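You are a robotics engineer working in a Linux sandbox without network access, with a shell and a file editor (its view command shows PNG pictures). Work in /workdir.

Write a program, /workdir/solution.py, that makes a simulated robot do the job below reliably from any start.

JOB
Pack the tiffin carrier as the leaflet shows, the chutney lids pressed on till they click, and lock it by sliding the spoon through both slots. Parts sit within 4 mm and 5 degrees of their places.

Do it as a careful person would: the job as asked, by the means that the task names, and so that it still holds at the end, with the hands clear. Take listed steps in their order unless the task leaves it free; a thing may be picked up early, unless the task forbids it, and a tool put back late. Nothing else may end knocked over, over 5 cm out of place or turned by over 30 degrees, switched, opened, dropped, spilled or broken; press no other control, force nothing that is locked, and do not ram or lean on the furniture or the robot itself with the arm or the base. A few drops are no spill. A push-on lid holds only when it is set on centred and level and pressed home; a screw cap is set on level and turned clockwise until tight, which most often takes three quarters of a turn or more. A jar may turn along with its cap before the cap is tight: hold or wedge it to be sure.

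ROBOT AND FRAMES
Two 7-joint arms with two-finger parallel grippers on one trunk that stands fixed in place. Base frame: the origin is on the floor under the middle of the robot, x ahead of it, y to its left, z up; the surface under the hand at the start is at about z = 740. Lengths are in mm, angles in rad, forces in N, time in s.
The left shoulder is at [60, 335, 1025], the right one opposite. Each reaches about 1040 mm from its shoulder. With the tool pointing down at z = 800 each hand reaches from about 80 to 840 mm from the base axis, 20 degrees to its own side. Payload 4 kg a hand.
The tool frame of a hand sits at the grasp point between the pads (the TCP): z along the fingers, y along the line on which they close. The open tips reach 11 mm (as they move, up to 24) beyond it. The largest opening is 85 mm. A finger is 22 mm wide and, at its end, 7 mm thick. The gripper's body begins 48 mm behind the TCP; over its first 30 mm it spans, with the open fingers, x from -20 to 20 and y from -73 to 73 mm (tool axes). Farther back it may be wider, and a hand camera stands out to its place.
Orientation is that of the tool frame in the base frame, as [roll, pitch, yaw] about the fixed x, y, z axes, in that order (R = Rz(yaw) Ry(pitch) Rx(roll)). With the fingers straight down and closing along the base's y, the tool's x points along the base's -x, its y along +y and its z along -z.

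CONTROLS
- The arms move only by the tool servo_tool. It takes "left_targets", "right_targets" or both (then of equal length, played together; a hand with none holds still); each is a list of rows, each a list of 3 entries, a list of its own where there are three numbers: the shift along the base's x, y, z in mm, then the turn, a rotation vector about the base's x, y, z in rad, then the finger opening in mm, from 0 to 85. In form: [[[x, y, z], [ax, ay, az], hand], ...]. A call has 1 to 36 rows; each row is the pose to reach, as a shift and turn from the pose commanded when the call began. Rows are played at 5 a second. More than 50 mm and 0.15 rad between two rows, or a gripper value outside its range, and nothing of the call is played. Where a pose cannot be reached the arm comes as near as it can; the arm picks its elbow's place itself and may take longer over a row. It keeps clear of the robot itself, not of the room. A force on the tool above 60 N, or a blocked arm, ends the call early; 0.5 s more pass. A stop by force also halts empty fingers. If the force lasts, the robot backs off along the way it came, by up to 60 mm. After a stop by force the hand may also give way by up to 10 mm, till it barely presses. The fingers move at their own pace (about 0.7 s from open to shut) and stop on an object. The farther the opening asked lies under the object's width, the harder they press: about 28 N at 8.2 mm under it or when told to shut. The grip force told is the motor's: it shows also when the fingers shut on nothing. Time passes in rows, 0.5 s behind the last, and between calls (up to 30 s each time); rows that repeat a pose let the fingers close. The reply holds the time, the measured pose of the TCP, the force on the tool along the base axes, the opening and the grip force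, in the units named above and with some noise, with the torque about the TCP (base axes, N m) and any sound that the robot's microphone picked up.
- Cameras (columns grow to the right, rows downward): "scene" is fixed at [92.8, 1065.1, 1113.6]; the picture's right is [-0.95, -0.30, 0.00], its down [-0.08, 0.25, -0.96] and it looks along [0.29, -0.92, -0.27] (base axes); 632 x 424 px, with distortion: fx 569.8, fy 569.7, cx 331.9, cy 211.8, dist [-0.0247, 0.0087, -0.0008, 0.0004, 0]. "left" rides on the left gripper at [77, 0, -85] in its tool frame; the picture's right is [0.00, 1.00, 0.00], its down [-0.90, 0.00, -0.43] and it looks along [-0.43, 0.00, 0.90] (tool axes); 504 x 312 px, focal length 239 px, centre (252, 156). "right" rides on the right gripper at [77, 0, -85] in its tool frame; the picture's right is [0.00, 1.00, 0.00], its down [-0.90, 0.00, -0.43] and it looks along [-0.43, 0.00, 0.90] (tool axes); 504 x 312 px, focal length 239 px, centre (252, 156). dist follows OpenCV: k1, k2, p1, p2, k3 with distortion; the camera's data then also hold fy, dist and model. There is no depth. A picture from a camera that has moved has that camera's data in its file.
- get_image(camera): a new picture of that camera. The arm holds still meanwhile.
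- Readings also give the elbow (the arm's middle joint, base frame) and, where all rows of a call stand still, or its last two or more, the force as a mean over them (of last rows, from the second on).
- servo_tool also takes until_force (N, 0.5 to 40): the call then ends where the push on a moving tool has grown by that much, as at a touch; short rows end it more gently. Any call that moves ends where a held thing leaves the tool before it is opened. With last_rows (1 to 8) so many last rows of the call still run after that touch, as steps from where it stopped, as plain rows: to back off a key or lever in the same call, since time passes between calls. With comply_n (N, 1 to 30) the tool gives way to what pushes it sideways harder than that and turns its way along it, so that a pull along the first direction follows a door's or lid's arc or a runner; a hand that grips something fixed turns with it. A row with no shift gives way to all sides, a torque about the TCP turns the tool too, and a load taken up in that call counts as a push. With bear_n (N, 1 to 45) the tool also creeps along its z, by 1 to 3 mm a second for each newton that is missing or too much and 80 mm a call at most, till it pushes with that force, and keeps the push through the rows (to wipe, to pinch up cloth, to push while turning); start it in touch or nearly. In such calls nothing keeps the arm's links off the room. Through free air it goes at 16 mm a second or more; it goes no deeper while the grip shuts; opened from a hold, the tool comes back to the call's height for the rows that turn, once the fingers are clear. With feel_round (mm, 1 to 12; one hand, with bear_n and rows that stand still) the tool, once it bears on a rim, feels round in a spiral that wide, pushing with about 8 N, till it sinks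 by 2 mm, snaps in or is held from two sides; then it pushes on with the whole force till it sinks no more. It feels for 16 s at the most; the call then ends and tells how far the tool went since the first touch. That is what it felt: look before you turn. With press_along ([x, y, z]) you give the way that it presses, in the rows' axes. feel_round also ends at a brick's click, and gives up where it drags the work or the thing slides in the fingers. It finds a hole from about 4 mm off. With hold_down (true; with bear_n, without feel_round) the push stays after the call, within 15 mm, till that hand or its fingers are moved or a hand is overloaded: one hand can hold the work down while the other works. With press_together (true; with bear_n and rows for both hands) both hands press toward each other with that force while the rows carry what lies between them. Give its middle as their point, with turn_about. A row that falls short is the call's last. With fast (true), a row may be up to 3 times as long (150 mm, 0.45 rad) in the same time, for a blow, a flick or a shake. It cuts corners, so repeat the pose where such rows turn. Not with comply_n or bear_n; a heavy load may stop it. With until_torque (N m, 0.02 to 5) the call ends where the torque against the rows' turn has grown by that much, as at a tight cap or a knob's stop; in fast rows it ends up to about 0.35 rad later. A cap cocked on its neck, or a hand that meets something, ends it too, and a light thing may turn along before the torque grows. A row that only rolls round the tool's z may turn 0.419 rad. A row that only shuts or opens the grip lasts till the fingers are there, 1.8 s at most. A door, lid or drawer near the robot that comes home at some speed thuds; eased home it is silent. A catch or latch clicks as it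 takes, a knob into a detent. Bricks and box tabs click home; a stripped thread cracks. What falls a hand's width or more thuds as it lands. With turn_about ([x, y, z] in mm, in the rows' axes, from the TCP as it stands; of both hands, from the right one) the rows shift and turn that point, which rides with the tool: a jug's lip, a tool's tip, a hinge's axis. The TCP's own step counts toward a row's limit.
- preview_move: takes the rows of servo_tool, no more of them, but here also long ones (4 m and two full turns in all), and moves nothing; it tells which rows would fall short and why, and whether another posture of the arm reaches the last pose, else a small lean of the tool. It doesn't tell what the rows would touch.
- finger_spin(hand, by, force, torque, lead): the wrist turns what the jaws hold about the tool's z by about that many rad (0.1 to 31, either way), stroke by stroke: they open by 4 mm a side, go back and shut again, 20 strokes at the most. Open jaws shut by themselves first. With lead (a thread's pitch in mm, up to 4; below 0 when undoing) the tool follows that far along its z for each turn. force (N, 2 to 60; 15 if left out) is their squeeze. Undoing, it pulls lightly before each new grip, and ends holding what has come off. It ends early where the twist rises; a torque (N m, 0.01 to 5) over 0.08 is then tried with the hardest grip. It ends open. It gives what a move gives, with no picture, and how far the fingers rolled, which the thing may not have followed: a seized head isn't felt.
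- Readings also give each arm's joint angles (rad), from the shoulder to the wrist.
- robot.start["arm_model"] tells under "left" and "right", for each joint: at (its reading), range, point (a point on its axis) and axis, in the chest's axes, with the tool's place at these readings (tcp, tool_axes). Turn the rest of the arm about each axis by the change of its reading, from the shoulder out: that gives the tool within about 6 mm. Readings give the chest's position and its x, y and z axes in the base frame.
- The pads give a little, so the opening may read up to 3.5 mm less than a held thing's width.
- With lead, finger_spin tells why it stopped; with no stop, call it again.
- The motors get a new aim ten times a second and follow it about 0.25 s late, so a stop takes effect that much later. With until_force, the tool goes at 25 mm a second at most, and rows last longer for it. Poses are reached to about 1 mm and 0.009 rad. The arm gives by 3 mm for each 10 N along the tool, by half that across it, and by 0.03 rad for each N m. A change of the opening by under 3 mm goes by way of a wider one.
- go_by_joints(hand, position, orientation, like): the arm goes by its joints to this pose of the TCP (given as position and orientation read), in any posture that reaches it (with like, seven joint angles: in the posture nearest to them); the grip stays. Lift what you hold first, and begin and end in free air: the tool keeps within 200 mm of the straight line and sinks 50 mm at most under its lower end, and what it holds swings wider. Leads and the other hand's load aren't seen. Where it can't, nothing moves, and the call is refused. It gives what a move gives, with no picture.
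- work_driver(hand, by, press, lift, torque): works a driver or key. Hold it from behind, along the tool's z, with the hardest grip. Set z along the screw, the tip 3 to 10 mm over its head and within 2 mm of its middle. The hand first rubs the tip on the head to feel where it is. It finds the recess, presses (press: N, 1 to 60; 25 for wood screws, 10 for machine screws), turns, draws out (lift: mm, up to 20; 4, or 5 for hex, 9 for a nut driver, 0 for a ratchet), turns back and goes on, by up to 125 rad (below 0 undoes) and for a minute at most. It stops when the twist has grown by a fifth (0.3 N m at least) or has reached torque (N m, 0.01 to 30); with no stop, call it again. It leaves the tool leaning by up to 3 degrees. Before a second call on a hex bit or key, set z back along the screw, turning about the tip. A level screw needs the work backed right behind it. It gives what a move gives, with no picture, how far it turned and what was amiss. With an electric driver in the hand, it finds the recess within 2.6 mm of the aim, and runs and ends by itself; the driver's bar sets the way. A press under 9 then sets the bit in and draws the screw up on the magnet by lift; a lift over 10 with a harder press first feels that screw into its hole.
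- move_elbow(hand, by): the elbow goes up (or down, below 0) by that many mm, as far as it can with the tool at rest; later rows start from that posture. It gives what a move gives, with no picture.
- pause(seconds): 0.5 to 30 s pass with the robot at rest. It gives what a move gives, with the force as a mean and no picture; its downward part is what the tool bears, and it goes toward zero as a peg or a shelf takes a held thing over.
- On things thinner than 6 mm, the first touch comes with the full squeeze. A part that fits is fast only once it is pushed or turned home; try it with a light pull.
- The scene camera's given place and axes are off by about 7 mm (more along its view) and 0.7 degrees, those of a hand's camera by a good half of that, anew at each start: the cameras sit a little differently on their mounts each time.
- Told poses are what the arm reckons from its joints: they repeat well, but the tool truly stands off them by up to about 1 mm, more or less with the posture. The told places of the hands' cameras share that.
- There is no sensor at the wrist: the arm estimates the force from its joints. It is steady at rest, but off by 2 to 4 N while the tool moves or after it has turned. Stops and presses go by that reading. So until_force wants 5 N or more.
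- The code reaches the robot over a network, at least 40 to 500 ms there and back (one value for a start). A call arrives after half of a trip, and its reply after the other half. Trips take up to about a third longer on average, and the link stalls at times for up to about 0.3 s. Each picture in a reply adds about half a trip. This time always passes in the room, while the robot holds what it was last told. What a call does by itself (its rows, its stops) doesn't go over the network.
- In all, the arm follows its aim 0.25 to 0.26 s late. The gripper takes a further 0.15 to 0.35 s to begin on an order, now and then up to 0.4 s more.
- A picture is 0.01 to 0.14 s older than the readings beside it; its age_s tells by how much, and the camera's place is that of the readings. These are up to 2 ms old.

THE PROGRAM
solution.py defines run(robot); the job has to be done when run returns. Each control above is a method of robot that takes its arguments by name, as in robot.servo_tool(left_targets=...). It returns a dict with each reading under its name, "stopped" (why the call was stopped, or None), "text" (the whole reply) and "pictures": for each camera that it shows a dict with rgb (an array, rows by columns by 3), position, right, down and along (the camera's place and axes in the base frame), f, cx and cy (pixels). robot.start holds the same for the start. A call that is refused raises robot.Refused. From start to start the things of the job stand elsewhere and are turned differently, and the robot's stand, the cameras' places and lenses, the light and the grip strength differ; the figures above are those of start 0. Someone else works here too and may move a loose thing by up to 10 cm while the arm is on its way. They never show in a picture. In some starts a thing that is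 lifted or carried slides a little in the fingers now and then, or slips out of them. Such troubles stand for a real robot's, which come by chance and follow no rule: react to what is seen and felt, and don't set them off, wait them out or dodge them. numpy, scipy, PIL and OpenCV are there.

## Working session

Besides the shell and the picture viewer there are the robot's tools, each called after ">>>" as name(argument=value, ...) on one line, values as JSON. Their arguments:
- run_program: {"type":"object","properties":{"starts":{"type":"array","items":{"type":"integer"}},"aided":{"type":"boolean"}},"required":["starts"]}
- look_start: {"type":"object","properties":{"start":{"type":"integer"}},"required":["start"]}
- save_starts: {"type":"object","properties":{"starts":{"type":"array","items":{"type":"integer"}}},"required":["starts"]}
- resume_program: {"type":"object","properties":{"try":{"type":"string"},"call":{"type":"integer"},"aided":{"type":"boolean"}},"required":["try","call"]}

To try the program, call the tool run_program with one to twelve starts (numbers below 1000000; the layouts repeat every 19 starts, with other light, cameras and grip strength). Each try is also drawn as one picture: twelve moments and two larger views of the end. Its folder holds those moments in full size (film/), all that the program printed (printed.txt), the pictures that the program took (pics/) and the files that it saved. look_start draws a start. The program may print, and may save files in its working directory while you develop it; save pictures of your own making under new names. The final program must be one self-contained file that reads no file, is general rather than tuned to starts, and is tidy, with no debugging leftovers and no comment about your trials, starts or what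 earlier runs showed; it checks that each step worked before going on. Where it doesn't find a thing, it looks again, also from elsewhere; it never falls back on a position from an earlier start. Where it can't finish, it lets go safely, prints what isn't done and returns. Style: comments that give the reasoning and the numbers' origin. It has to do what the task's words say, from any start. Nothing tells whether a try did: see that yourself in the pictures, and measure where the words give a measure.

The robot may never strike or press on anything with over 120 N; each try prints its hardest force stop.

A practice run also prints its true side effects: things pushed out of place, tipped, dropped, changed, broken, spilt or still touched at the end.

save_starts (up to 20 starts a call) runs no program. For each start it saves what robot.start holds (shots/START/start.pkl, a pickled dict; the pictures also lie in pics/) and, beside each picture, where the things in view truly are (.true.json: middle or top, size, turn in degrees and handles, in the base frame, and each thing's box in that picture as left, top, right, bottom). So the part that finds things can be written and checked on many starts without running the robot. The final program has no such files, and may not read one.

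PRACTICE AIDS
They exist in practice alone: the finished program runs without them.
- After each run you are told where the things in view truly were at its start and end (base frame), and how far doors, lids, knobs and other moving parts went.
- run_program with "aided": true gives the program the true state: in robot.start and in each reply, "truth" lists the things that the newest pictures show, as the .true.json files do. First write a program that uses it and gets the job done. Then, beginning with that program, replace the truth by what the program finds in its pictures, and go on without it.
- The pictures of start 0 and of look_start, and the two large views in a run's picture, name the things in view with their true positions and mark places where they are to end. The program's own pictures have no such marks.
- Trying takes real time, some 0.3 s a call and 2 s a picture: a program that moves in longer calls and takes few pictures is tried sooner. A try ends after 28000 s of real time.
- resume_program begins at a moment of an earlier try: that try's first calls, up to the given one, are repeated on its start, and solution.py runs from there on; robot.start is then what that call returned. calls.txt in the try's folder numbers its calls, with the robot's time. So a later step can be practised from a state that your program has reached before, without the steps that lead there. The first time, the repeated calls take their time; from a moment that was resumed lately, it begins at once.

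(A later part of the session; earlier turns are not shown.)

```bash
cd /workdir && cat src/a_head.py src/b_shapes.py src/c_view.py
```

```text
"""Pack the tiffin carrier as its leaflet shows and lock it with the spoon.

Lengths are in mm, angles in rad, forces in N.
"""
import copy
import functools
import itertools
from collections import namedtuple

import cv2
import numpy as np
from scipy.ndimage import maximum_filter1d
from scipy.optimize import least_squares
from scipy.spatial.transform import Rotation, Slerp

X, Y, Z = np.eye(3)
DEG = np.pi / 180
TABLE = 740.0


class Trouble(Exception):
    """A step did not go as planned; the caller looks again and retries."""


# ---------------------------------------------------------------- poses

def turn(vector):
    return Rotation.from_rotvec(vector).as_matrix()


def turn_vector(matrix):
    return Rotation.from_matrix(matrix).as_rotvec()


def unit(v):
    return v / (np.linalg.norm(v, axis=-1, keepdims=True) + 1e-12)


def heading(v):
    return np.arctan2(v[1], v[0])


def level(angle):
    """The level unit vector with this heading."""
    return np.array([np.cos(angle), np.sin(angle), 0.0])


def wrap(angle, period=2 * np.pi):
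    return (angle + period / 2) % period - period / 2


def apart(a, b):
    """Distance as seen from above."""
    return np.linalg.norm((np.asarray(a) - b)[..., :2], axis=-1)


class Pose:
    """A rigid transform. `a @ b` composes poses, `a @ points` maps points."""

    def __init__(self, p=(0, 0, 0), R=np.eye(3)):
        self.p, self.R = np.array(p, float), np.array(R, float)

    @staticmethod
    def flat(p, yaw=0.0, dip=0.0):
        return Pose(p, turn(Z * yaw) @ turn(Y * dip))

    def __matmul__(self, other):
        if isinstance(other, Pose):
            return Pose(self @ other.p, self.R @ other.R)
        return np.asarray(other, float) @ self.R.T + self.p

    def __add__(self, shift):
        return Pose(self.p + shift, self.R)

    def nudged(self, step):
        """Shifted by step[:3] and turned by step[3:], both in its own axes."""
        return self @ Pose(step[:3], turn(step[3:]))

    @property
    def inv(self):
        return Pose(-self.p @ self.R, self.R.T)

    @property
    def yaw(self):
        return heading(self.R[:, 0])

    @property
    def dip(self):
        return -np.arcsin(self.R[2, 0])

    @property
    def tilt(self):
        return np.arccos(min(1.0, abs(self.R[2, 2])))


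# ---------------------------------------------------------------- the hand's shape

def tip_reach(opening):
    """How far the tips stand beyond the TCP. They swing on 57 mm links: 11 mm open, 24 shut."""
    return np.sqrt(57.0 ** 2 - (opening / 2 - 6.0) ** 2) - 32.7


@functools.lru_cache(256)
def finger_boxes(opening):
    """Both fingers as (low, high) corners in tool axes, measured with the other hand's camera."""
    half, tip = opening / 2, tip_reach(opening)
    boxes = [((-11, half, tip - 38), (11, half + 7.5, tip)),                # pad
             ((-8, half, tip - 38), (8, half + 13.5, tip - 6.5)),           # its backing
             ((-14, half, tip - 44), (14, half + 18, tip - 38))]            # its joint
    for share in (0.25, 0.5, 0.75, 1.0):                                    # the slanting links
        out = half + 30 + share * max(37 - half, 0)
        bottom = tip - 43 + (share - 0.25) * (-25 - tip)
        thick = 14 if share == 0.25 else 19.5
        boxes.append(((-thick, min(half, 25), -92), (thick, out, bottom)))
    boxes = np.array(boxes, float)
    return np.concatenate([boxes, np.sort(boxes * [1, -1, 1], axis=1)])


BODY_BOXES = np.array([((-21, -42, -100), (21, 42, -47)),       # palm
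                       ((-30, -40, -100), (30, 40, -78)),
                       ((-57, -14, -122), (-30, 14, -82)),      # plug
                       ((63, -15, -116), (100, 15, -82)),       # camera
                       ((30, -15, -128), (70, 15, -104)),       # its bracket
                       ((0, -47, -175), (78, 47, -137)),        # the wrist's sensor housing
                       ((-55, -55, -370), (55, 55, -245))], float)  # wrist joint
WRIST_RADIUS = 39.0  # from 100 mm behind the TCP


@functools.lru_cache(256)
def hand_points(opening):
    """Corners and midpoints of all the hand's boxes."""
    boxes = np.concatenate([finger_boxes(opening), BODY_BOXES])
    shares = np.array(list(itertools.product((0, 0.5, 1), repeat=3)))
    return (boxes[:, :1] + shares * (boxes[:, 1:] - boxes[:, :1])).reshape(-1, 3)


def lowest(hand, opening):
    return (hand @ hand_points(opening))[:, 2].min()


def clearance(pose, opening, points, enough=12.0):
    """The least distance between the hand and any of the points."""
    local = pose.inv @ points
    local = local[(abs(local - [20, 0, -170]) < np.add([80, 73, 195], enough)).all(1)]
    boxes = np.concatenate([finger_boxes(opening), BODY_BOXES])[:, :, None]
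    gaps = np.linalg.norm(np.maximum(np.maximum(boxes[:, 0] - local, local - boxes[:, 1]), 0), axis=2)
    wrist = np.maximum(apart(local, 0) - WRIST_RADIUS, local[:, 2] + 100)
    return min(gaps.min(initial=enough), wrist.min(initial=enough))


# ---------------------------------------------------------------- pictures

# The hand camera's nominal mount (right, down, along in tool axes).
CAMERA_TILT = 25.5 * DEG
MOUNT = Pose([77, 0, -85], turn(-CAMERA_TILT * Y) @ turn(90 * DEG * Z))


class View:
    """One hand camera picture, with the hand's pose and opening."""

    def __init__(self, picture, opening, mount):
        self.rgb = np.asarray(picture["rgb"], np.float32)
        self.f = picture["f"]
        # The stated centre counts from the pixel's corner, arrays from its middle.
        self.centre = np.array([picture["cx"], picture["cy"]]) - 0.5
        axes = np.transpose([picture["right"], picture["down"], picture["along"]])
        self.tool = Pose(picture["position"], turn(turn_vector(axes))) @ MOUNT.inv
        self.opening = opening
        self.edge_maps, self.tints = {}, {}
        self.remount(mount)

    def remount(self, mount):
        self.camera = self.tool @ mount
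        self.clear = np.ones(self.rgb.shape[:2], np.uint8)
        for low, high in finger_boxes(self.opening):
            self.clear &= 1 - self.covered(self.tool @ list(itertools.product(*zip(low, high))))

    def covered(self, points):
        """A mask of the pixels that a convex thing covers."""
        hull = cv2.convexHull(np.clip(self.project(points), -9999, 9999).round().astype(np.int32))
        return cv2.polylines(cv2.fillConvexPoly(np.zeros_like(self.clear), hull, 1), [hull], True, 1, 3)

    def only(self, clear):
        twin = copy.copy(self)
        twin.clear, twin.edge_maps, twin.tints = self.clear & clear, {}, {}
        return twin

    def past(self, points):
        """This view without the pixels that a held thing covers."""
        return self.only(1 - self.covered(points))

    def through(self, points):
        """What this view shows through an opening."""
        return self.only(self.covered(points))

    def project(self, points):
        local = self.camera.inv @ points
        return local[..., :2] / np.maximum(local[..., 2:], 1.0) * self.f + self.centre

    def rays(self, pixels):
        slopes = (np.asarray(pixels, float) - self.centre) / self.f
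        return np.concatenate([slopes, np.ones_like(slopes[..., :1])], -1) @ self.camera.R.T

    def on_plane(self, pixels, point, normal=Z):
        rays = self.rays(pixels)
        return self.camera.p + rays * ((point - self.camera.p) @ normal / (rays @ normal))[..., None]

    def sees(self, points):
        return sample(self.clear, self.project(points), cv2.INTER_NEAREST) > 0

    def chroma(self):
        """Log ratios red/green and green/blue, less those of the greyish background."""
        ratios = -np.diff(np.log(cv2.GaussianBlur(self.rgb, (0, 0), 0.6) + 8), axis=2)
        cast = np.median(ratios[(abs(ratios).max(2) < 0.25) & (self.clear > 0)], axis=0)
        return ratios - np.clip(cast, -0.08, 0.08)

    def tinted(self, tint):
        """This view with, as its first channel, how much of a tint each pixel has (0 to 120)."""
        if tint not in self.tints:
            share = self.chroma @ [1, 1j] / complex(*tint)
            amount = np.clip(share.real, 0, 1) * np.clip((38 - abs(np.angle(share, deg=True))) / 12, 0, 1)
            amount *= self.rgb.max(2) > 30
            near = cv2.blur(cv2.dilate(amount, np.ones((7, 7))), (3, 3))
            twin = self.tints[tint] = copy.copy(self)
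            twin.rgb = np.dstack([120 * amount, 0.25 * self.rgb * near[..., None]]).astype(np.float32)
            twin.edge_maps = {}
        return self.tints[tint]

    def edge_map(self, blur):
        """Edge direction as (cos, sin) of its doubled angle, so that dark-to-light and
        light-to-dark count alike: polished steel shows either. Strong edges saturate."""
        if blur not in self.edge_maps:
            smooth = cv2.GaussianBlur(self.rgb, (0, 0), 0.7)
            gx, gy = (cv2.Sobel(smooth, -1, *order, scale=1 / 8) for order in ((1, 0), (0, 1)))
            power = (gx * gx + gy * gy).mean(2) + 5.0 ** 2
            field = np.dstack([(gx * gx - gy * gy).mean(2), (2 * gx * gy).mean(2)]) / power[..., None]
            self.edge_maps[blur] = cv2.GaussianBlur(field * self.clear[..., None], (0, 0), blur)
        return self.edge_maps[blur]

    def outline(self, edges):
        """Pixels of an edge model's points, and the normals to the edges there."""
        ends = self.project(edges)
        along = unit(ends[..., 1, :] - ends[..., 0, :])
        return ends[..., 0, :], along[..., ::-1] * [-1, 1]

    def find_edges(self, pixels, normals, reach):
        """How far along each normal the clearest edge within reach lies, and its weight."""
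        steps = np.arange(-reach - 1, reach + 1.01, 0.25)
        line = pixels[:, None] + normals[:, None] * steps[:, None]
        side = normals[:, None, ::-1] * [-1, 1]
        profile = sum(sample(self.rgb, line + side * k, cv2.INTER_CUBIC) for k in (-1, 0, 1)) / 3
        contrast = np.linalg.norm(profile[:, 4:] - profile[:, :-4], axis=2)
        steps = steps[2:-2]
        before, here, after = contrast[:, :-2], contrast[:, 1:-1], contrast[:, 2:]
        peaks = here * (here >= before) * (here > after)
        best = (np.sqrt(peaks) * np.exp(-0.5 * (steps[1:-1] / reach) ** 2)).argmax(1)
        before, here, after, peak = (a[np.arange(len(best)), best] for a in (before, here, after, peaks))
        gap = steps[1:-1][best] + 0.125 * np.clip((after - before) / (2 * here - before - after + 1e-6), -1, 1)
        visible = sample(self.clear, line[:, [0, -1]], cv2.INTER_NEAREST).all(1)
        return gap, visible * peak ** 2 / (peak ** 2 + 12.0 ** 2)


def sample(image, pixels, interpolation=cv2.INTER_LINEAR):
    """The image's values at any array of pixel places; 0 outside of it."""
    flat = np.clip(pixels, -999, 9999).astype(np.float32).reshape(-1, 2)
    grid = np.pad(flat, ((0, -len(flat) % 256 + 256), (0, 0))).reshape(-1, 256, 2)
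    values = cv2.remap(image, grid, None, interpolation)
    return values.reshape(-1, *image.shape[2:])[:len(flat)].reshape(np.shape(pixels)[:-1] + image.shape[2:])


# An edge model is an array (n, 2, 3): points on a thing's edges, each with a
# second point 1 mm farther along that edge.

def line(a, b, spacing=2.0):
    a, b = np.array(a, float), np.array(b, float)
    count = max(2, round(np.linalg.norm(b - a) / spacing))
    points = a + (b - a) * ((np.arange(count) + 0.5) / count)[:, None]
    return np.stack([points, points + unit(b - a)], 1)


def ring(radius, z, spacing=3.0):
    angles = np.linspace(0, 2 * np.pi, max(6, round(2 * np.pi * radius / spacing)), endpoint=False)
    out = np.stack([np.cos(angles), np.sin(angles), 0 * angles], 1)
    return np.stack([out * radius, out * radius + np.cross(Z, out)], 1) + Z * z


def silhouette(points):
    """The edge model of a convex thing, given points all over its surface."""
    def model(eye):
        axes = np.linalg.svd((points.mean(0) - eye)[None])[2]
        local = (points - eye) @ axes.T
        flat = (local[:, 1:] / local[:, :1] * np.linalg.norm(eye)).astype(np.float32)
        loop = cv2.convexHull(flat, returnPoints=False).ravel()
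        loop = np.r_[loop, loop[0]]
        way = np.r_[0, np.linalg.norm(np.diff(flat[loop], axis=0), axis=1).cumsum()]
        at = np.linspace(0, way[-1], 64, endpoint=False)[:, None] + [0, 1]
        return np.dstack([np.interp(at % way[-1], way, column) for column in points[loop].T])
    return model


def mirrored(edges, *axes):
    edges = np.concatenate(edges)
    for axis in axes:
        edges = np.concatenate([edges, edges * (1 - 2 * axis)])
    return edges


def search_edges(views, model, guess, span, step, yaws=(0.0,), blur=1.5):
    """The pose, on a level grid round the guess, at which a model best covers the edges seen."""
    ticks = np.arange(-span, span + 0.01, step)
    shifts = np.array([[x, y, 0] for x in ticks for y in ticks])
    best = (-np.inf, guess)
    for yaw in yaws:
        pose = Pose(guess.p, turn(Z * yaw) @ guess.R)
        score = 0
        for view in views:
            edges = pose @ model(pose.inv @ view.camera.p)
            nx, ny = view.outline(edges)[1].T
            seen = sample(view.edge_map(blur), view.project(edges[:, 0] + shifts[:, None]))
            score = score + (seen[..., 0] * (nx * nx - ny * ny) + seen[..., 1] * 2 * nx * ny).mean(1)
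        if score.max() > best[0]:
            best = (score.max(), pose + shifts[score.argmax()])
    return best[1], best[0] / len(views)


def fit_edges(views, model, guess, slack, reaches=(3, 2, 1.5, 1.5)):
    """Refine a pose until the model lies on the edges seen.

    `model(eye)` gives the edges that show from a camera place in the thing's own axes.
    `slack` tells how far the guess may be off along and about those axes.
    """
    slack, state = np.array(slack, float), np.zeros(6)
    for reach in reaches:
        pose = guess.nudged(state * slack)
        found = []
        for view in views:
            edges = model(pose.inv @ view.camera.p)
            pixels, normals = view.outline(pose @ edges)
            moved = [view.project(guess.nudged((state + 0.01 * e) * slack) @ edges[:, 0]) for e in np.eye(6)]
            slopes = ((np.array(moved) - pixels) * normals).sum(2).T / 0.01
            found.append((slopes, *view.find_edges(pixels, normals, reach)))
        slopes, gaps, weights = (np.concatenate(column) for column in zip(*found))
        change = np.zeros(6)
        for scale in np.geomspace(reach, reach / 3, 5):  # Cauchy weights drop stray edges
            trust = weights / (1 + ((gaps - slopes @ change) / scale) ** 2)
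            change = np.linalg.solve((slopes.T * trust) @ slopes + np.eye(6), (slopes.T * trust) @ gaps - state)
        state += change
    return guess.nudged(state * slack)


def score_of(sighting):
    return sighting[1]
```

```bash
cd /workdir && cat src/d_arm.py src/e_calibrate.py
```

```text
# ---------------------------------------------------------------- arms

FAST = 220.0  # mm/s through free air
FINGERS_DOWN = np.diag([-1.0, 1.0, -1.0])
UPPER_ARM, FOREARM, WRIST_TO_TCP = 421.0, 314.0, 309.5  # from the arm model
MAST = np.array([-66.0, 0.0, 0.0])  # the pole between the arms, 60 thick


def hand_pose(p, yaw, pitch=0.0, roll=0.0):
    """Fingers down, the camera looking along `yaw`. Pitch swings the tips that way,
    roll swings them along the line on which they close."""
    return Pose(p, turn(Z * yaw) @ turn(-Y * pitch) @ turn(X * roll) @ FINGERS_DOWN)


def aimed(eye, point, yaw):
    """The hand pose that puts the camera at `eye`, looking at a point."""
    along = unit(point - eye)
    swing = turn(unit(np.cross(-Z, along)) * np.arccos(-along[2]))
    hand = Pose(R=swing) @ hand_pose((0, 0, 0), yaw, -CAMERA_TILT)
    return hand + (eye - hand @ MOUNT.p)


def lean_and_yaw(pose):
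    """Split a tool orientation into a yaw and a lean (a level turn vector) after it."""
    fingers = pose.R[:, 2]
    lean = unit(np.cross(-Z, fingers)) * np.arccos(np.clip(-fingers[2], -1, 1))
    return lean, heading(-(turn(-lean) @ pose.R)[:, 0])


def pace(path, speed, turn_speed=0.65):
    """A path as rows 0.2 s apart, easing in and out. A row may span 50 mm and 0.15 rad."""
    places, turns = np.array([pose.p for pose in path]), Rotation.from_matrix([pose.R for pose in path])
    steps = np.maximum(np.linalg.norm(np.diff(places, axis=0), axis=1) / speed,
                       (turns[1:] * turns[:-1].inv()).magnitude() / turn_speed)
    times = np.r_[0, (steps + 1e-6).cumsum()]
    shares = []
    while sum(shares) < times[-1] * 5:  # each call of 36 rows begins and ends at rest
        count = int(np.clip(np.ceil(times[-1] * 5 - sum(shares)) + 2, 3, 36))
        shares += [min(1, (min(row, count - 1 - row) + 0.5) / 2) for row in range(count)]
    at = np.minimum(np.cumsum(shares) / sum(shares), 1) * times[-1]
    return [Pose([np.interp(t, times, column) for column in places.T], R)
            for t, R in zip(at, Slerp(times, turns)(at).as_matrix())]


class Arm:
    def __init__(self, robot, side):
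        self.robot, self.side = robot, side
        self.sign = 1 if side == "left" else -1
        self.shoulder = np.array([60.0, 335.0 * self.sign, 1025.0])
        self.mount = MOUNT
        self.home = hand_pose([380, 520 * self.sign, 1130], np.pi + 0.5 * self.sign)
        self.grip = 85.0
        self.bias = np.zeros(6)
        self.load = self.held = None  # the part in the fingers, and its pose in tool axes
        self.sounds = ""
        self.take_in(robot.start)

    def take_in(self, reply):
        self.reply = reply
        self.sounds += str(reply.get("heard") or "")
        self.read()

    def read(self):
        reply = self.reply
        orientation = Rotation.from_euler("xyz", reply[self.side + "_orientation"]).as_matrix()
        self.pose = Pose(reply[self.side + "_position"] + self.bias[:3], turn(self.bias[3:]) @ orientation)
        self.opening = reply[self.side + "_grip_width"]
        self.force = np.array(reply[self.side + "_wrist_force"])
        self.joints = np.array(reply[self.side + "_joint angles"])

    def wrist(self, pose):
        return pose.p - WRIST_TO_TCP * pose.R[:, 2] - self.shoulder

    def posture(self, pose):
        """Joint angles for a pose, with the elbow straight above the shoulder-wrist line."""
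        wrist = self.wrist(pose)
        span, bearing = np.linalg.norm(wrist), heading(wrist)
        elbow = np.arccos(np.clip((span ** 2 - UPPER_ARM ** 2 - FOREARM ** 2) / (2 * UPPER_ARM * FOREARM), -1, 1))
        shoulder = np.arccos(wrist[2] / span) - np.arctan2(FOREARM * np.sin(elbow), UPPER_ARM + FOREARM * np.cos(elbow))
        forearm = turn(Z * bearing) @ turn(Y * (shoulder + elbow))
        local = forearm.T @ pose.R
        twist, bend = heading(local[:, 2]), np.arccos(np.clip(local[2, 2], -1, 1))
        if abs(twist) > np.pi / 2:
            twist, bend = wrap(twist + np.pi), -bend
        roll = heading((turn(-Y * bend) @ turn(-Z * twist) @ local)[:, 0])
        return np.array([-self.sign * bearing, shoulder, 0, elbow, -self.sign * twist, bend,
                         self.sign * wrap(roll + np.pi)])

    def reaches(self, pose, margin=1.0):
        """Whether the joints stay well inside their ranges (2.53, 2.04 and 3.05 rad)."""
        q = self.posture(pose)
        return (0.3 * margin < q[3] < 2.53 - 0.07 * margin and abs(q[5]) < 2.04 - 0.12 * margin
                and abs(q[6] + q[4] * np.cos(q[5])) < 3.05 - 0.3 * margin
                and apart(self.wrist(pose) + self.shoulder, MAST) > 105)

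    def winding(self, pose):
        """The yaw, counted so that it never passes the wrist's dead angle, where the camera
        looks away from the shoulder."""
        bearing = heading(self.wrist(pose))
        return bearing + (lean_and_yaw(pose)[1] - bearing) % (2 * np.pi)

    def between(self, start, goal, level_load=False):
        """Closely spaced poses on a straight way. With a level load the lean turns with the hand."""
        first, last = lean_and_yaw(start)[0], lean_and_yaw(goal)[0]
        yaw, swing = self.winding(start), self.winding(goal) - self.winding(start)
        count = 2 + int(max(np.linalg.norm(goal.p - start.p) / 15, (np.linalg.norm(last - first) + abs(swing)) / 0.1))
        poses = []
        for s in np.linspace(0, 1, count):
            lean = (turn(Z * level_load * swing * s) @ first * (1 - s)
                    + turn(Z * level_load * swing * (s - 1)) @ last * s)
            poses.append(Pose(start.p + s * (goal.p - start.p), turn(lean) @ turn(Z * (yaw + s * swing)) @ FINGERS_DOWN))
        return poses

    def servo(self, poses, **options):
        """Play poses as rows. Returns why the call was stopped, or None."""
        rows = [[(pose.p - self.pose.p).tolist(), turn_vector(pose.R @ self.pose.R.T).tolist(), float(self.grip)]
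                for pose in poses]
        self.take_in(self.robot.servo_tool(**{self.side + "_targets": rows}, **options))
        if self.load and (self.opening < self.grip + 1 or "left the tool" in (self.reply["stopped"] or "")):
            raise Trouble(f"the {self.load.name} slipped out of the fingers")
        return self.reply["stopped"]

    def follow(self, path, speed):
        """Go through free air; anything that keeps the hand from its goal is Trouble."""
        poses = pace(path, speed)
        for first in range(0, len(poses), 36):
            part = poses[first:first + 36]
            stopped = self.servo(part)
            miss = part[-1].inv @ self.pose
            if stopped or np.linalg.norm(miss.p) > 5 or np.linalg.norm(turn_vector(miss.R)) > 0.04:
                raise Trouble(f"the {self.side} hand did not get there: {stopped or 'it fell short'}")

    def move(self, goal, speed=100.0):
        self.follow(self.between(self.pose, goal), speed)

    def feel_to(self, goal, force=7.0, near=2.0):
        """Go gently till the hand gets there or meets something. Returns the way that is left.

        The force is off by up to 4 N on the move, so a stop counts only when it comes twice
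        at one place, or `near` the goal.
        """
        stop = np.inf
        while True:
            poses = pace([self.pose, goal], 24.0)
            stopped = self.servo(poses[:36], until_force=force)
            left = np.linalg.norm(goal.p - self.pose.p)
            if left < near or left > stop - 1.5 or not stopped and len(poses) <= 36:
                return left
            stop = left

    def feel_in(self, goal, near, shifts):
        """Lower a part to within `near` of its seat; if it catches on an edge, try it a little to the side."""
        for tries, shift in enumerate([0 * Z, *shifts]):
            if tries:
                self.move(self.pose + 3 * Z)
                self.move(Pose([*(goal.p + shift)[:2], self.pose.p[2]], goal.R))
            left = self.feel_to(goal + shift, near=near)
            if left < near:
                return
        raise Trouble(f"the {self.load.name} caught {left:.0f} mm above its seat")

        self.grip = np.clip(opening, 0, 85)
        self.servo([self.pose])

    def unwind(self, pose):
        """Go by the joints to the plain elbow-up posture that `posture` assumes."""
        self.take_in(self.robot.go_by_joints(
            hand=self.side, position=pose.p.tolist(), like=self.posture(pose).tolist(),
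            orientation=Rotation.from_matrix(pose.R).as_euler("xyz").tolist()))

    def raise_elbow(self):
        """Over many moves the elbow wanders to the side, where `reaches` no longer holds."""
        if abs(self.joints[2]) > 0.5:
            self.take_in(self.robot.move_elbow(hand=self.side, by=200))

    def settle(self):
        self.take_in(self.robot.pause(seconds=0.5))

    def look(self):
        """A picture at rest: the hand still drifts by about 1 mm as a move ends.

        The camera's told place is steadier than the TCP reading and differs from it by
        about 1 mm, so the readings are brought to agree with it.
        """
        self.settle()
        view = View(self.robot.get_image(camera=self.side)["pictures"][self.side], self.opening, self.mount)
        self.bias += 0.3 * np.r_[view.tool.p - self.pose.p, turn_vector(view.tool.R @ self.pose.R.T)]
        self.read()
        return view


# ---------------------------------------------------------------- camera calibration

def leaflet_pose(foot_x, yaw, lean=30 * DEG):
    """The leaning sheet: x is its normal, y runs along its foot, z up its face."""
    return Pose([foot_x, 150, TABLE], turn(Z * yaw) @ turn(Y * lean))


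def sheet_points(sheet, cells, pitch):
    """Base frame places of the cells of a flattened picture of the sheet."""
    return sheet @ (cells[..., :1] * pitch * Y - 450 * Y + cells[..., 1:] * pitch * Z)


def flatten(view, sheet, pitch):
    """The sheet's plane as seen square on, evened in brightness, and which part of it shows."""
    cells = np.dstack(np.meshgrid(np.arange(900 // pitch), np.arange(300 // pitch)))
    points = sheet_points(sheet, cells, pitch)
    grey = cv2.GaussianBlur(sample(view.rgb.mean(2), view.project(points)), (0, 0), 1)
    mean = cv2.GaussianBlur(grey, (0, 0), 12 / pitch)
    shown = cv2.erode(view.sees(points).astype(np.uint8), np.ones((9, 9)), borderValue=0)
    return np.clip((grey - mean) / (mean + 10), -0.5, 0.5), shown


def find_leaflet(views):
    """The plane on which the print looks the same from all views."""
    def agreement(sheet):
        flats = [flatten(view, sheet, 4) for view in views]
        return sum((a * b)[m & n > 0].sum() / np.sqrt((a * a)[m & n > 0].sum() * (b * b)[m & n > 0].sum() + 100)
                   for (a, m), (b, n) in itertools.combinations(flats, 2))

    foot = max(range(450, 850, 12), key=lambda x: agreement(leaflet_pose(x, 0)))
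    return max((leaflet_pose(foot + dx, yaw * DEG) for dx in (-12, -6, 0, 6, 12) for yaw in range(-6, 7, 3)),
               key=agreement)


def match_print(views, sheet, far):
    """Corners of the print seen in two views: (view, pixels, view, pixels) for each pair."""
    pitch, window, matches = 1.5, (17, 17), []
    flats = [flatten(view, sheet, pitch) for view in views]
    flats = [(view, (128 + 250 * flat).astype(np.uint8), shown) for view, (flat, shown) in zip(views, flats)]
    for (one, a, m), (two, b, n) in itertools.combinations(flats, 2):
        corners = cv2.goodFeaturesToTrack(a, 60, 0.05, 12, mask=cv2.erode(m & n, np.ones((11, 11))))
        if corners is None:
            continue
        corners = corners.reshape(-1, 2)
        moved = cv2.calcOpticalFlowPyrLK(a, b, corners, None, winSize=window, maxLevel=2 if far else 1)[0]
        good = np.array([np.linalg.norm(p - q) < (15 if far else 3) and cv2.matchTemplate(
            cv2.getRectSubPix(a, window, p), cv2.getRectSubPix(b, window, q), cv2.TM_CCOEFF_NORMED)[0, 0] > 0.9
            for p, q in zip(corners, moved)])
        if good.sum() > 3:
            matches.append((one, one.project(sheet_points(sheet, corners[good], pitch)),
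                            two, two.project(sheet_points(sheet, moved[good], pitch))))
    return matches


def pad_edges(opening):
    """The pads' clearest edges; their rounded corners stand back by 1.3 mm."""
    half, tip = opening / 2, tip_reach(opening)
    return mirrored([line((9.7, half + 1.5, tip - 1.3), (9.7, half + 5.5, tip - 1.3), 0.5),
                     line((-6, half, tip), (6, half, tip)),
                     line((-10.7, half, tip - 25), (-10.7, half, tip - 6)),
                     line((11, half + 6.7, tip - 13), (11, half + 6.7, tip - 5)),
                     line((11, half + 2, tip - 37.2), (11, half + 6, tip - 37.2), 1)], Y)


def calibrate(views, sheet):
    """The camera's true mount, and the leaflet's plane.

    The stated mount is off by several mm and half a degree. The print, seen as the hand
    turns, fixes the camera's axes; the pads in its picture fix its place on the hand.
    """
    slack = np.array([4, 4, 6, 0.01, 0.01, 0.01, 20, 0.002, 0.05])
    state = np.zeros(9)
    pads = pad_edges(np.mean([view.opening for view in views]))

    def unpack(state):
        s = state * slack
        return MOUNT.nudged(s[:6]), sheet.nudged([s[6], 0, 0, 0, s[7], s[8]])

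    def errors(state):
        mount, plane = unpack(state)
        for view in views:
            view.camera = view.tool @ mount
        misses = np.concatenate([one.on_plane(a, plane.p, plane.R[:, 0]) - two.on_plane(b, plane.p, plane.R[:, 0])
                                 for one, a, two, b in matches]) @ plane.R[:, 1:]
        pad_misses = ((views[0].project(views[0].tool @ pads[:, 0]) - pad_pixels) * normals).sum(1)
        return np.r_[misses.ravel() / 2, pad_misses * pad_weight, state]

    for reach, pad_weight in ((12, 0.2), (6, 0.6), (3, 2), (2, 2)):
        mount, plane = unpack(state)
        for view in views:
            view.remount(mount)
        matches = match_print(views, plane, far=reach > 6)
        if sum(len(match[1]) for match in matches) < 30:
            raise Trouble("the leaflet's print can't be made out")
        pixels, normals = views[0].outline(views[0].tool @ pads)
        gaps = np.median([view.find_edges(pixels, normals, reach)[0] for view in views], axis=0)
        pad_pixels = pixels + normals * gaps[:, None]
        state = least_squares(errors, state, loss="soft_l1", f_scale=0.3).x
    mount, plane = unpack(state)
    for view in views:
        view.remount(mount)
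    return mount, plane
```

```bash
cd /workdir && cat src/f_steel.py src/g_colour.py src/h_parts.py
```

```text
# ---------------------------------------------------------------- the steel parts

# Sizes measured on the parts. Each has its origin under its middle and x through its lugs.
TIN_RADIUS, TIN_WALL, TIN_HEIGHT, TIN_FLOOR, DIVIDER_TOP = 68.0, 1.7, 56.0, 6.0, 23.0
TIN_BORE = 64.0  # as the fingers feel it
KNOB_RADIUS, KNOB_TOP, COVER_TOP = 17.5, 22.0, 6.0
UPRIGHT_IN, UPRIGHT_OUT, UPRIGHT_HALF, UPRIGHT_TOP = 70.0, 73.0, 13.0, 210.0
SLOT_Z, SLOT_HALF_WIDTH, SLOT_HALF_HEIGHT = 190.0, 7.75, 3.85
SPOON_TIP = -112.5
TRAY = TABLE + 4.0

DIVIDERS = {  # end points, from above
    "red": [(level(k * 60 * DEG) * 3, level(k * 60 * DEG) * 65) for k in range(6)],
    "yellow": [(-65 * Y, 65 * Y)] + [(-57 * X + y * Y, 57 * X + y * Y) for y in (-32.5, 32.5)],
    "green": [],
}


def lug_edges(z):
    return mirrored([line((69, 15, z), (80, 15, z), 1.5), line((68, 20, z), (80, 20, z), 1.5),
                     line((80, 15, z), (80, 20, z), 1.5)], X, Y)


def fittings_model(colour):
    """The dividers or rings inside a tin, by which the three tins differ."""
    inside = [line(a, b, 5) + DIVIDER_TOP * Z + side * np.cross(Z, unit(b - a))
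              for a, b in DIVIDERS[colour] for side in (-0.8, 0.8)]
    inside = np.concatenate(inside or [ring(radius, 14.5, 4) + x * X for x in (-32, 32) for radius in (24.5, 27.5)])

    def model(eye):
        points = inside[:, 0]
        at_rim = points + (eye - points) * ((TIN_HEIGHT - points[:, 2:]) / (eye[2] - points[:, 2:]))
        return inside[apart(at_rim, 0) < TIN_RADIUS - 4]
    return model


def tin_model(colour):
    fittings = fittings_model(colour)
    outside = [ring(TIN_RADIUS, TIN_HEIGHT, 5), ring(TIN_RADIUS - TIN_WALL, TIN_HEIGHT, 5), lug_edges(51)]
    return lambda eye: np.concatenate(outside + [fittings(eye)])


def cover_model(eye):
    return np.concatenate([ring(TIN_RADIUS, COVER_TOP), ring(KNOB_RADIUS, KNOB_TOP), lug_edges(COVER_TOP)])


def upright_edges(eye, bottom):
    """Outline and slot of the face that each upright turns to the camera."""
    edges = []
    for side in (-1, 1):
        x = side * (UPRIGHT_IN if side * eye[0] < UPRIGHT_IN else UPRIGHT_OUT)
        low, high = SLOT_Z - SLOT_HALF_HEIGHT, SLOT_Z + SLOT_HALF_HEIGHT
        edges += [line((x, UPRIGHT_HALF, bottom), (x, UPRIGHT_HALF, 196), 3),
                  line((x, UPRIGHT_HALF, 197), (x, 4, UPRIGHT_TOP)),
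                  line((x, SLOT_HALF_WIDTH, low), (x, SLOT_HALF_WIDTH, high))]
        edges += [line((x, 0, z), (x, y, z)) for y, z in ((4, UPRIGHT_TOP), (7, low), (7, high))]
    return mirrored(edges, Y)


def frame_model(eye):
    base = ring(72.5, 6.0)
    return np.concatenate([base[abs(base[:, 0, 1]) > UPRIGHT_HALF], upright_edges(eye, 12)])


def closed_carrier_model(cover):
    """What shows from the side above the tins; `cover` is the lid's pose in the frame."""
    knob = silhouette(np.concatenate([ring(KNOB_RADIUS, z, 1.5)[:, 0] for z in (COVER_TOP + 2, KNOB_TOP)]))
    return lambda eye: np.concatenate([upright_edges(eye, 172), cover @ knob(cover.inv @ eye),
                                       cover @ ring(TIN_RADIUS, COVER_TOP, 8)])


def spoon_model(eye):
    """The spoon's outline; its origin is the middle of its bar's thickness, x points to the bowl."""
    bowl = ring(20, 0) * [23 / 20, 16 / 20, 1] + 89.5 * X
    bar = mirrored([line((-104, 5.5, 0), (66, 5.5, 0), 4), line((SPOON_TIP, 3, 0), (-105, 5.5, 0)),
                    line((SPOON_TIP, 0, 0), (SPOON_TIP, 3, 0), 1)], Y)
    # The outline follows the bar's lower edge on the camera's side, else its upper edge.
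    bar[..., 2] = np.where(bar[..., 1] * (eye[1] - bar[..., 1]) > 0, -1.5, 1.5)
    return np.concatenate([bar, bowl[bowl[:, 0, 0] > 69]])


def tray_rim(half_x, half_y):
    """The top of a tray's rim: 3 mm thick, 12 high, its corners rounded by 15."""
    edges = []
    for inset in (0, 3):
        corner = ring(15 - inset, 12)
        edges += [line((half_x - inset, 0, 12), (half_x - inset, half_y - 15, 12), 3),
                  line((0, half_y - inset, 12), (half_x - 15, half_y - inset, 12), 3),
                  corner[(corner[:, 0, :2] > 0).all(1)] + [half_x - 15, half_y - 15, 0]]
    return mirrored(edges, X, Y)


def white_tray_fittings():
    """The tops of the two egg cradles and the two spoon rests."""
    cradle = mirrored([line((x, 13, 15), (x, 33, 15)) for x in (23, 26)]
                      + [line((0, y, 15), (26, y, 15)) for y in (30, 33)], X, Y)
    rest = mirrored([line((0, 4, 14), (14, 4, 14)), line((14, 0, 14), (14, 4, 14))], X, Y)
    return np.concatenate([cradle + [x, -95, 0] for x in (-91.5, -21.5)] + [rest + [113, y, 0] for y in (-45, 83)])


def find_anywhere(views, edges, count):
    """The likeliest places on the table for a level outline."""
    places = np.dstack(np.meshgrid(np.arange(100, 860, 2), np.arange(-620, 860, 2), 0)).astype(float)
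    cells = (edges[:, 0, 1::-1] / 2).round().astype(int)
    half = abs(cells).max()
    score = np.zeros(places.shape[:2], np.float32)
    for view in views:
        nx, ny = view.outline(edges + view.camera.p * [1, 1, 0])[1].T
        template = np.zeros((2 * half + 1, 2 * half + 1, 2), np.float32)
        np.add.at(template, tuple(cells.T + half), np.c_[nx * nx - ny * ny, 2 * nx * ny])
        seen = sample(view.edge_map(1.5), view.project(places + edges[0, 0, 2] * Z))
        score = np.maximum(score, sum(cv2.filter2D(seen[..., k], -1, template[..., k]) for k in (0, 1)))
    peaks = score == cv2.dilate(score, np.ones((41, 41)))
    return places[peaks][np.argsort(-score[peaks])[:count]]


# ---------------------------------------------------------------- the coloured parts

TINTS = {"pakoda": (0.42, 0.5), "egg": (0.31, 0.17), "red": (0.75, -0.05), "green": (-0.54, 0.32)}
POT_RADIUS, POT_HEIGHT, CAP_RADIUS, CAP_HEIGHT = 22.4, 32.0, 26.0, 10.0
# All pakodas have the same lumps; this hull was fitted to their outlines from all sides.
PAKODA_LUMPS = np.array([
    (-4.4, 6.9, 0), (-10.6, -9.2, 0.4), (-13.8, -0.9, 1.2), (-9.3, -11.4, 2.5), (-14.4, -3.9, 2.6),
    (13.3, 4.8, 3.5), (13.4, -7.9, 3.8), (-1.2, -14, 4.2), (-12.7, -9.2, 4.4), (9, -13.8, 5),
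    (-16.3, 2.3, 5.5), (-2.2, 13.3, 6.4), (-10.8, 10, 7.2), (3.6, -15, 8.4), (8.1, -14.5, 8.5),
    (7.4, 14, 9), (-7.8, -12.9, 9.4), (16.5, -3.6, 10.2), (9.4, 12.4, 10.8), (11.1, -13, 11.1),
    (16.3, 2.5, 11.3), (15.8, -6.5, 11.9), (-5.2, 13.3, 12.2), (1.7, 14.3, 12.6), (-13.2, 8.2, 12.6),
    (-15.5, -2.5, 12.8), (-9.5, -9.7, 15), (15.3, 2.4, 15.6), (-13.8, 2.6, 15.8), (-8, 10.4, 16.8),
    (1.2, 12.6, 17.1), (4.5, -11.5, 18.4), (7.5, -8.3, 20), (7.9, 5.9, 20.2), (8.8, -4.1, 20.9),
    (1.8, -9.7, 21.1)])


def lathe(*profile):
    """Points on a round thing, given (radius, z) pairs."""
    return np.concatenate([ring(radius, z)[:, 0] for radius, z in profile])


def pakoda_surface():
    """To the fingers a pakoda is a smooth dome, 24 high on a foot of 34 by 30."""
    return lathe(*[(15 * np.cos(a), 24 * np.sin(a)) for a in np.linspace(0, 1.4, 6)]) * [17 / 15, 1, 1]


def egg_surface():
    """Its origin is its middle, x runs to its pointed end."""
    along, around = np.meshgrid(np.linspace(0, np.pi, 25), np.linspace(0, 2 * np.pi, 24, endpoint=False))
    radius = 21 * np.sin(along) * (1 - 0.08 * np.cos(along))
    return np.dstack([27.4 * np.cos(along), radius * np.cos(around), radius * np.sin(around)]).reshape(-1, 3)


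def find_patches(views, tint, z, smallest, largest):
    """Middles of the patches of a tint, seen on a level plane, whose radius lies in this range."""
    places = np.dstack(np.meshgrid(np.arange(120, 860, 2), np.arange(-620, 760, 2), z)).astype(float)
    amount = sum(sample(view.tinted(tint).rgb[..., 0] * view.clear, view.project(places)) for view in views)
    count = sum(view.sees(places).astype(int) for view in views)
    mask = (amount > 50 * np.maximum(count, 1)).astype(np.uint8)
    outlines, family = cv2.findContours(mask, cv2.RETR_CCOMP, cv2.CHAIN_APPROX_SIMPLE)
    for k, outline in enumerate(outlines):  # a highlight makes a hole
        if family[0, k, 3] >= 0 and cv2.contourArea(outline) < 500:
            cv2.drawContours(mask, outlines, k, 1, -1)
    radius = 2 * cv2.GaussianBlur(cv2.distanceTransform(mask, cv2.DIST_L2, 5), (0, 0), 1)
    peaks = (radius == cv2.dilate(radius, np.ones((19, 19)))) & (radius > smallest) & (radius < largest)
    return places[peaks]


# ---------------------------------------------------------------- the parts and how to hold them

ROUND = np.inf
Grip = namedtuple("Grip", "cost hand width")  # `hand` is the tool's pose in the part's axes


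def pinch(point, width, bite, yaw, pitch=0.0, roll=0.0, cost=0.0, aside=None):
    """A grip on a point with the pads' lowest corner `bite` below it. The point lies `aside`
    of the pads' middle; if they lean, then toward that corner."""
    if aside is None:
        aside = np.clip(15 * pitch, -6, 6)
    depth = (bite - abs(np.sin(pitch)) * (11 - np.sign(pitch) * aside)) / np.cos(pitch)
    hand = hand_pose(point, yaw, pitch, roll) @ Pose([-aside, 0, depth - tip_reach(width)])
    return Grip(cost + (pitch / (18 * DEG)) ** 2 + (roll / (7 * DEG)) ** 2, hand, width)


def angles(limit, step):
    return np.arange(-limit, limit + 1, step) * DEG


def tin_grips():
    """By the wall, a quarter turn from the lugs, so that the hand clears the uprights."""
    wall = (TIN_RADIUS + TIN_BORE) / 2
    return [pinch((0, y, TIN_HEIGHT - 12), TIN_RADIUS - TIN_BORE, 16, yaw, pitch, cost=10 * abs(pitch), aside=0)
            for y in (-wall, wall) for yaw in (0, np.pi) for pitch in angles(20, 10)]


def pakoda_grips():
    """At its foot, since higher up the dome is squeezed out of the fingers. Inside the tin's
    wall they only fit across its short side, or nearly; the other grips are for setting it aside."""
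    skews = [(skew, 7, (-4, 0, 4)) for skew in angles(16, 8)]
    skews += [(skew * DEG, 14, (0,)) for skew in (-75, -60, -45, -30, 30, 45, 60, 75, 90)]
    return [pinch(7 * Z, 2 * np.hypot(15 * np.cos(skew), 17 * np.sin(skew)), 4.5, side + skew, pitch, aside=aside,
                  cost=min(3, (skew / (10 * DEG)) ** 2) + abs(aside - 8 * pitch) / 4)
            for side in (0, np.pi) for skew, step, asides in skews for pitch in angles(42, step) for aside in asides]


def pakoda_nudges():
    """By the crown, which stands above the dividers. The pads' lower edges meet the dome."""
    def width(pitch, aside):
        edge = 18.5 + (11 - np.sign(pitch) * aside) * abs(np.sin(pitch))
        return 30 * np.sqrt(1 - edge ** 2 / (24 ** 2 + (17 * np.tan(pitch)) ** 2))

    return [pinch(21 * Z, width(pitch, aside), 2.5, side + skew, pitch, aside=aside,
                  cost=abs(skew) + abs(aside - 8 * pitch) / 2)
            for side in (0, np.pi) for skew in angles(30, 15) for pitch in angles(35, 7) for aside in (-3, 0, 3)]


def egg_grips(bite):
    """End to end, or nearly: beside an egg the tin has no room for a finger."""
    return [pinch((0, 0, 0), 2 * np.hypot(20.5 * np.sin(skew), 27 * np.cos(skew)), bite, side + skew, pitch, roll,
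                  (skew / (20 * DEG)) ** 2)
            for side in (-np.pi / 2, np.pi / 2) for skew in angles(80, 10) for pitch in angles(24, 8)
            for roll in angles(10, 5) if abs(skew) < 45 * DEG or not roll]


def spoon_grips():
    """Close to the bowl, so that the tip gets through both slots before the fingers meet the
    upright. There a rest leaves room only for a corner of the pads. The shallow grip is for
    a spoon that lies flat."""
    ways = [(67.5, 7.5, 30, 0), (67.5, 6.5, 25, 5), (67.5, 5.3, 20, 10), (67.5, 4.3, 15, 20), (54, 2.5, 0, 40)]
    return [pinch(x * X, 11, bite, yaw, side * lean * DEG, aside=side * 11 * np.sign(lean), cost=cost + 4 * yaw)
            for x, bite, lean, cost in ways for yaw, side in ((0, -1), (np.pi, 1))]


def round_grips(radius, z, bite, most_pitch):
    return [pinch(z * Z, 2 * radius, bite, 0, pitch, cost=8 * abs(pitch)) for pitch in angles(most_pitch, 8)]


class Part:
    """One loose thing: its looks, its shape, the ways to hold it and where it was last seen.

    `turns` is the number of yaws in which it looks the same.
    `squeeze` is how far under its width the fingers are told to close (8.2 mm give 28 N).
    """

    def __init__(self, name, surface, turns, grips=(), model=None, tint=None, squeeze=10.0, nudges=()):
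        self.name, self.surface, self.turns, self.squeeze = name, surface, turns, squeeze
        self.model, self.tint = model or silhouette(surface), TINTS.get(tint)
        self.grips, self.nudges = (sorted(ways, key=lambda grip: grip.cost) for ways in (grips, nudges or grips))
        self.spins = [Pose.flat((0, 0, 0), yaw) for yaw in (angles(180, 15)[1:] if turns == ROUND else [0])]
        self.radius = apart(surface, 0).max()
        self.bottom, self.top = surface[:, 2].min(), surface[:, 2].max()
        self.least_score = 0.4 if tint else 0.15
        self.dips = [0.0]  # the slopes of its x axis at which it can lie
        self.finger_floor = 0.0  # of a tin: how deep the fingers may go in it
        self.failed_grips = []
        self.pose = None
        self.places = None  # once it is in a tin: the poses that it may have there, in the tin's axes

    def shown_in(self, views, pose):
        """Those of the views that would show most of it at this pose, prepared for its tint."""
        views = [view for view in views if view.sees(pose @ self.surface[::7]).mean() > 0.3]
        return [view.tinted(self.tint) for view in views] if self.tint else views

    def sight(self, views, guess, span, sweep, rise=0.2, dip=0.001):
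        """Search within `span` and `sweep` of a guess, then refine. Returns pose and score."""
        views = self.shown_in(views, guess)
        if not views:
            return guess, 0.0
        step = 2.0
        sweep = min(sweep, np.pi / self.turns)
        yaws = np.linspace(-sweep, sweep, 1 + 2 * int(np.ceil(sweep * self.radius / (1.6 * step))))
        pose = search_edges(views, self.model, guess, span, step, yaws)[0]
        return self.refine(views, pose, [4, 4, rise, 0.001, dip, 0.001 if self.turns == ROUND else 0.1])

    def refine(self, views, guess, slack):
        pose = fit_edges(views, self.model, guess, slack)
        return pose, search_edges(views, self.model, pose, 0, 1.0, blur=1.0)[1]

    def sight_held(self, view, guess):
        """Like `sight`, between the fingers, where it may have slid down. They shade a coloured
        part, so its plain edges count too."""
        views = [view, view.tinted(self.tint)] if self.tint else [view]
        slid = max((search_edges(views, self.model, guess + -way * Z, 0 if self.tint else 3, 1.5)
                    for way in np.arange(0, 28, 1.5)), key=score_of)[0]
        if self.model is spoon_model:  # too thin for its size to tell its height
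            return self.refine(views, guess, [0.05, 0.5, 0.05, 1e-4, 1e-4, 0.02])
        if not self.tint:
            return self.refine(views, slid, [3, 3, 3, 0.05, 0.05, 0.05])
        # A small part's size tells its distance poorly, so height and place are not both left free.
        return max(self.refine(views, slid, [0.05, 0.05, 3, 0.001, 0.001, 0.001]),
                   self.refine(views, guess, [3, 3, 0.05, 0.001, 0.001, 0.001]), key=score_of)


def make_frame():
    heights = np.arange(6, UPRIGHT_TOP + 1, 4.0)
    halves = np.interp(heights, [197, UPRIGHT_TOP], [UPRIGHT_HALF, 4])
    uprights = [(x, half * share, z) for z, half in zip(heights, halves)
                for share in (0, 0.5, 1) for x in (UPRIGHT_IN, UPRIGHT_OUT)]
    surface = np.concatenate([np.unique(mirrored([uprights], X, Y), axis=0), lathe((72.5, 8))])
    return Part("frame", surface, 2, model=frame_model)


def make_tin(colour):
    wall = lathe(*[(TIN_BORE, z) for z in (26, 36, 46, TIN_HEIGHT)],
                 *[(TIN_RADIUS, z) for z in (0, 14, 28, 42, TIN_HEIGHT)])
    tin = Part(colour + " tin", np.concatenate([wall, lug_edges(51)[::2, 0]]), 2, tin_grips(), tin_model(colour))
    tin.finger_floor = DIVIDER_TOP + 1 if DIVIDERS[colour] else 0.0
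    return tin


def make_cover():
    surface = np.concatenate([lathe((TIN_RADIUS, 0), (TIN_RADIUS, COVER_TOP), (KNOB_RADIUS, KNOB_TOP)),
                              lug_edges(COVER_TOP)[::2, 0]])
    grips = [pinch(15 * Z, 2 * KNOB_RADIUS, 6, yaw, pitch) for yaw in angles(180, 30)[1:] for pitch in angles(16, 8)]
    return Part("tiffin lid", surface, 2, grips, cover_model)


def make_pakoda():
    return Part("pakoda", pakoda_surface(), 1, pakoda_grips(), silhouette(PAKODA_LUMPS), "pakoda", 8, pakoda_nudges())


def make_egg():
    egg = Part("egg", egg_surface(), 1, egg_grips(6), tint="egg", squeeze=8, nudges=egg_grips(1.5))
    egg.dips = [2 * DEG, 20 * DEG]
    return egg


def make_pot(colour):
    surface = lathe((20.5, 0), (22.1, 2.5), (22.2, 12), (22.3, 22), (POT_RADIUS, POT_HEIGHT))
    return Part(colour + " pot", surface, ROUND, round_grips(POT_RADIUS, 23, 8, 24), tint=colour)


def make_cap(colour):
    surface = lathe((CAP_RADIUS, 0), (CAP_RADIUS, 5), (CAP_RADIUS, CAP_HEIGHT))
    return Part(colour + " pot lid", surface, ROUND, round_grips(CAP_RADIUS, 6, 4.5, 16), tint=colour)


def make_spoon():
    outline = spoon_model(100 * Z)[:, 0] * [1, 1, 0]
    return Part("spoon", np.concatenate([outline + 3 * Z, outline - 3 * Z]), 1, spoon_grips(), spoon_model)
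```

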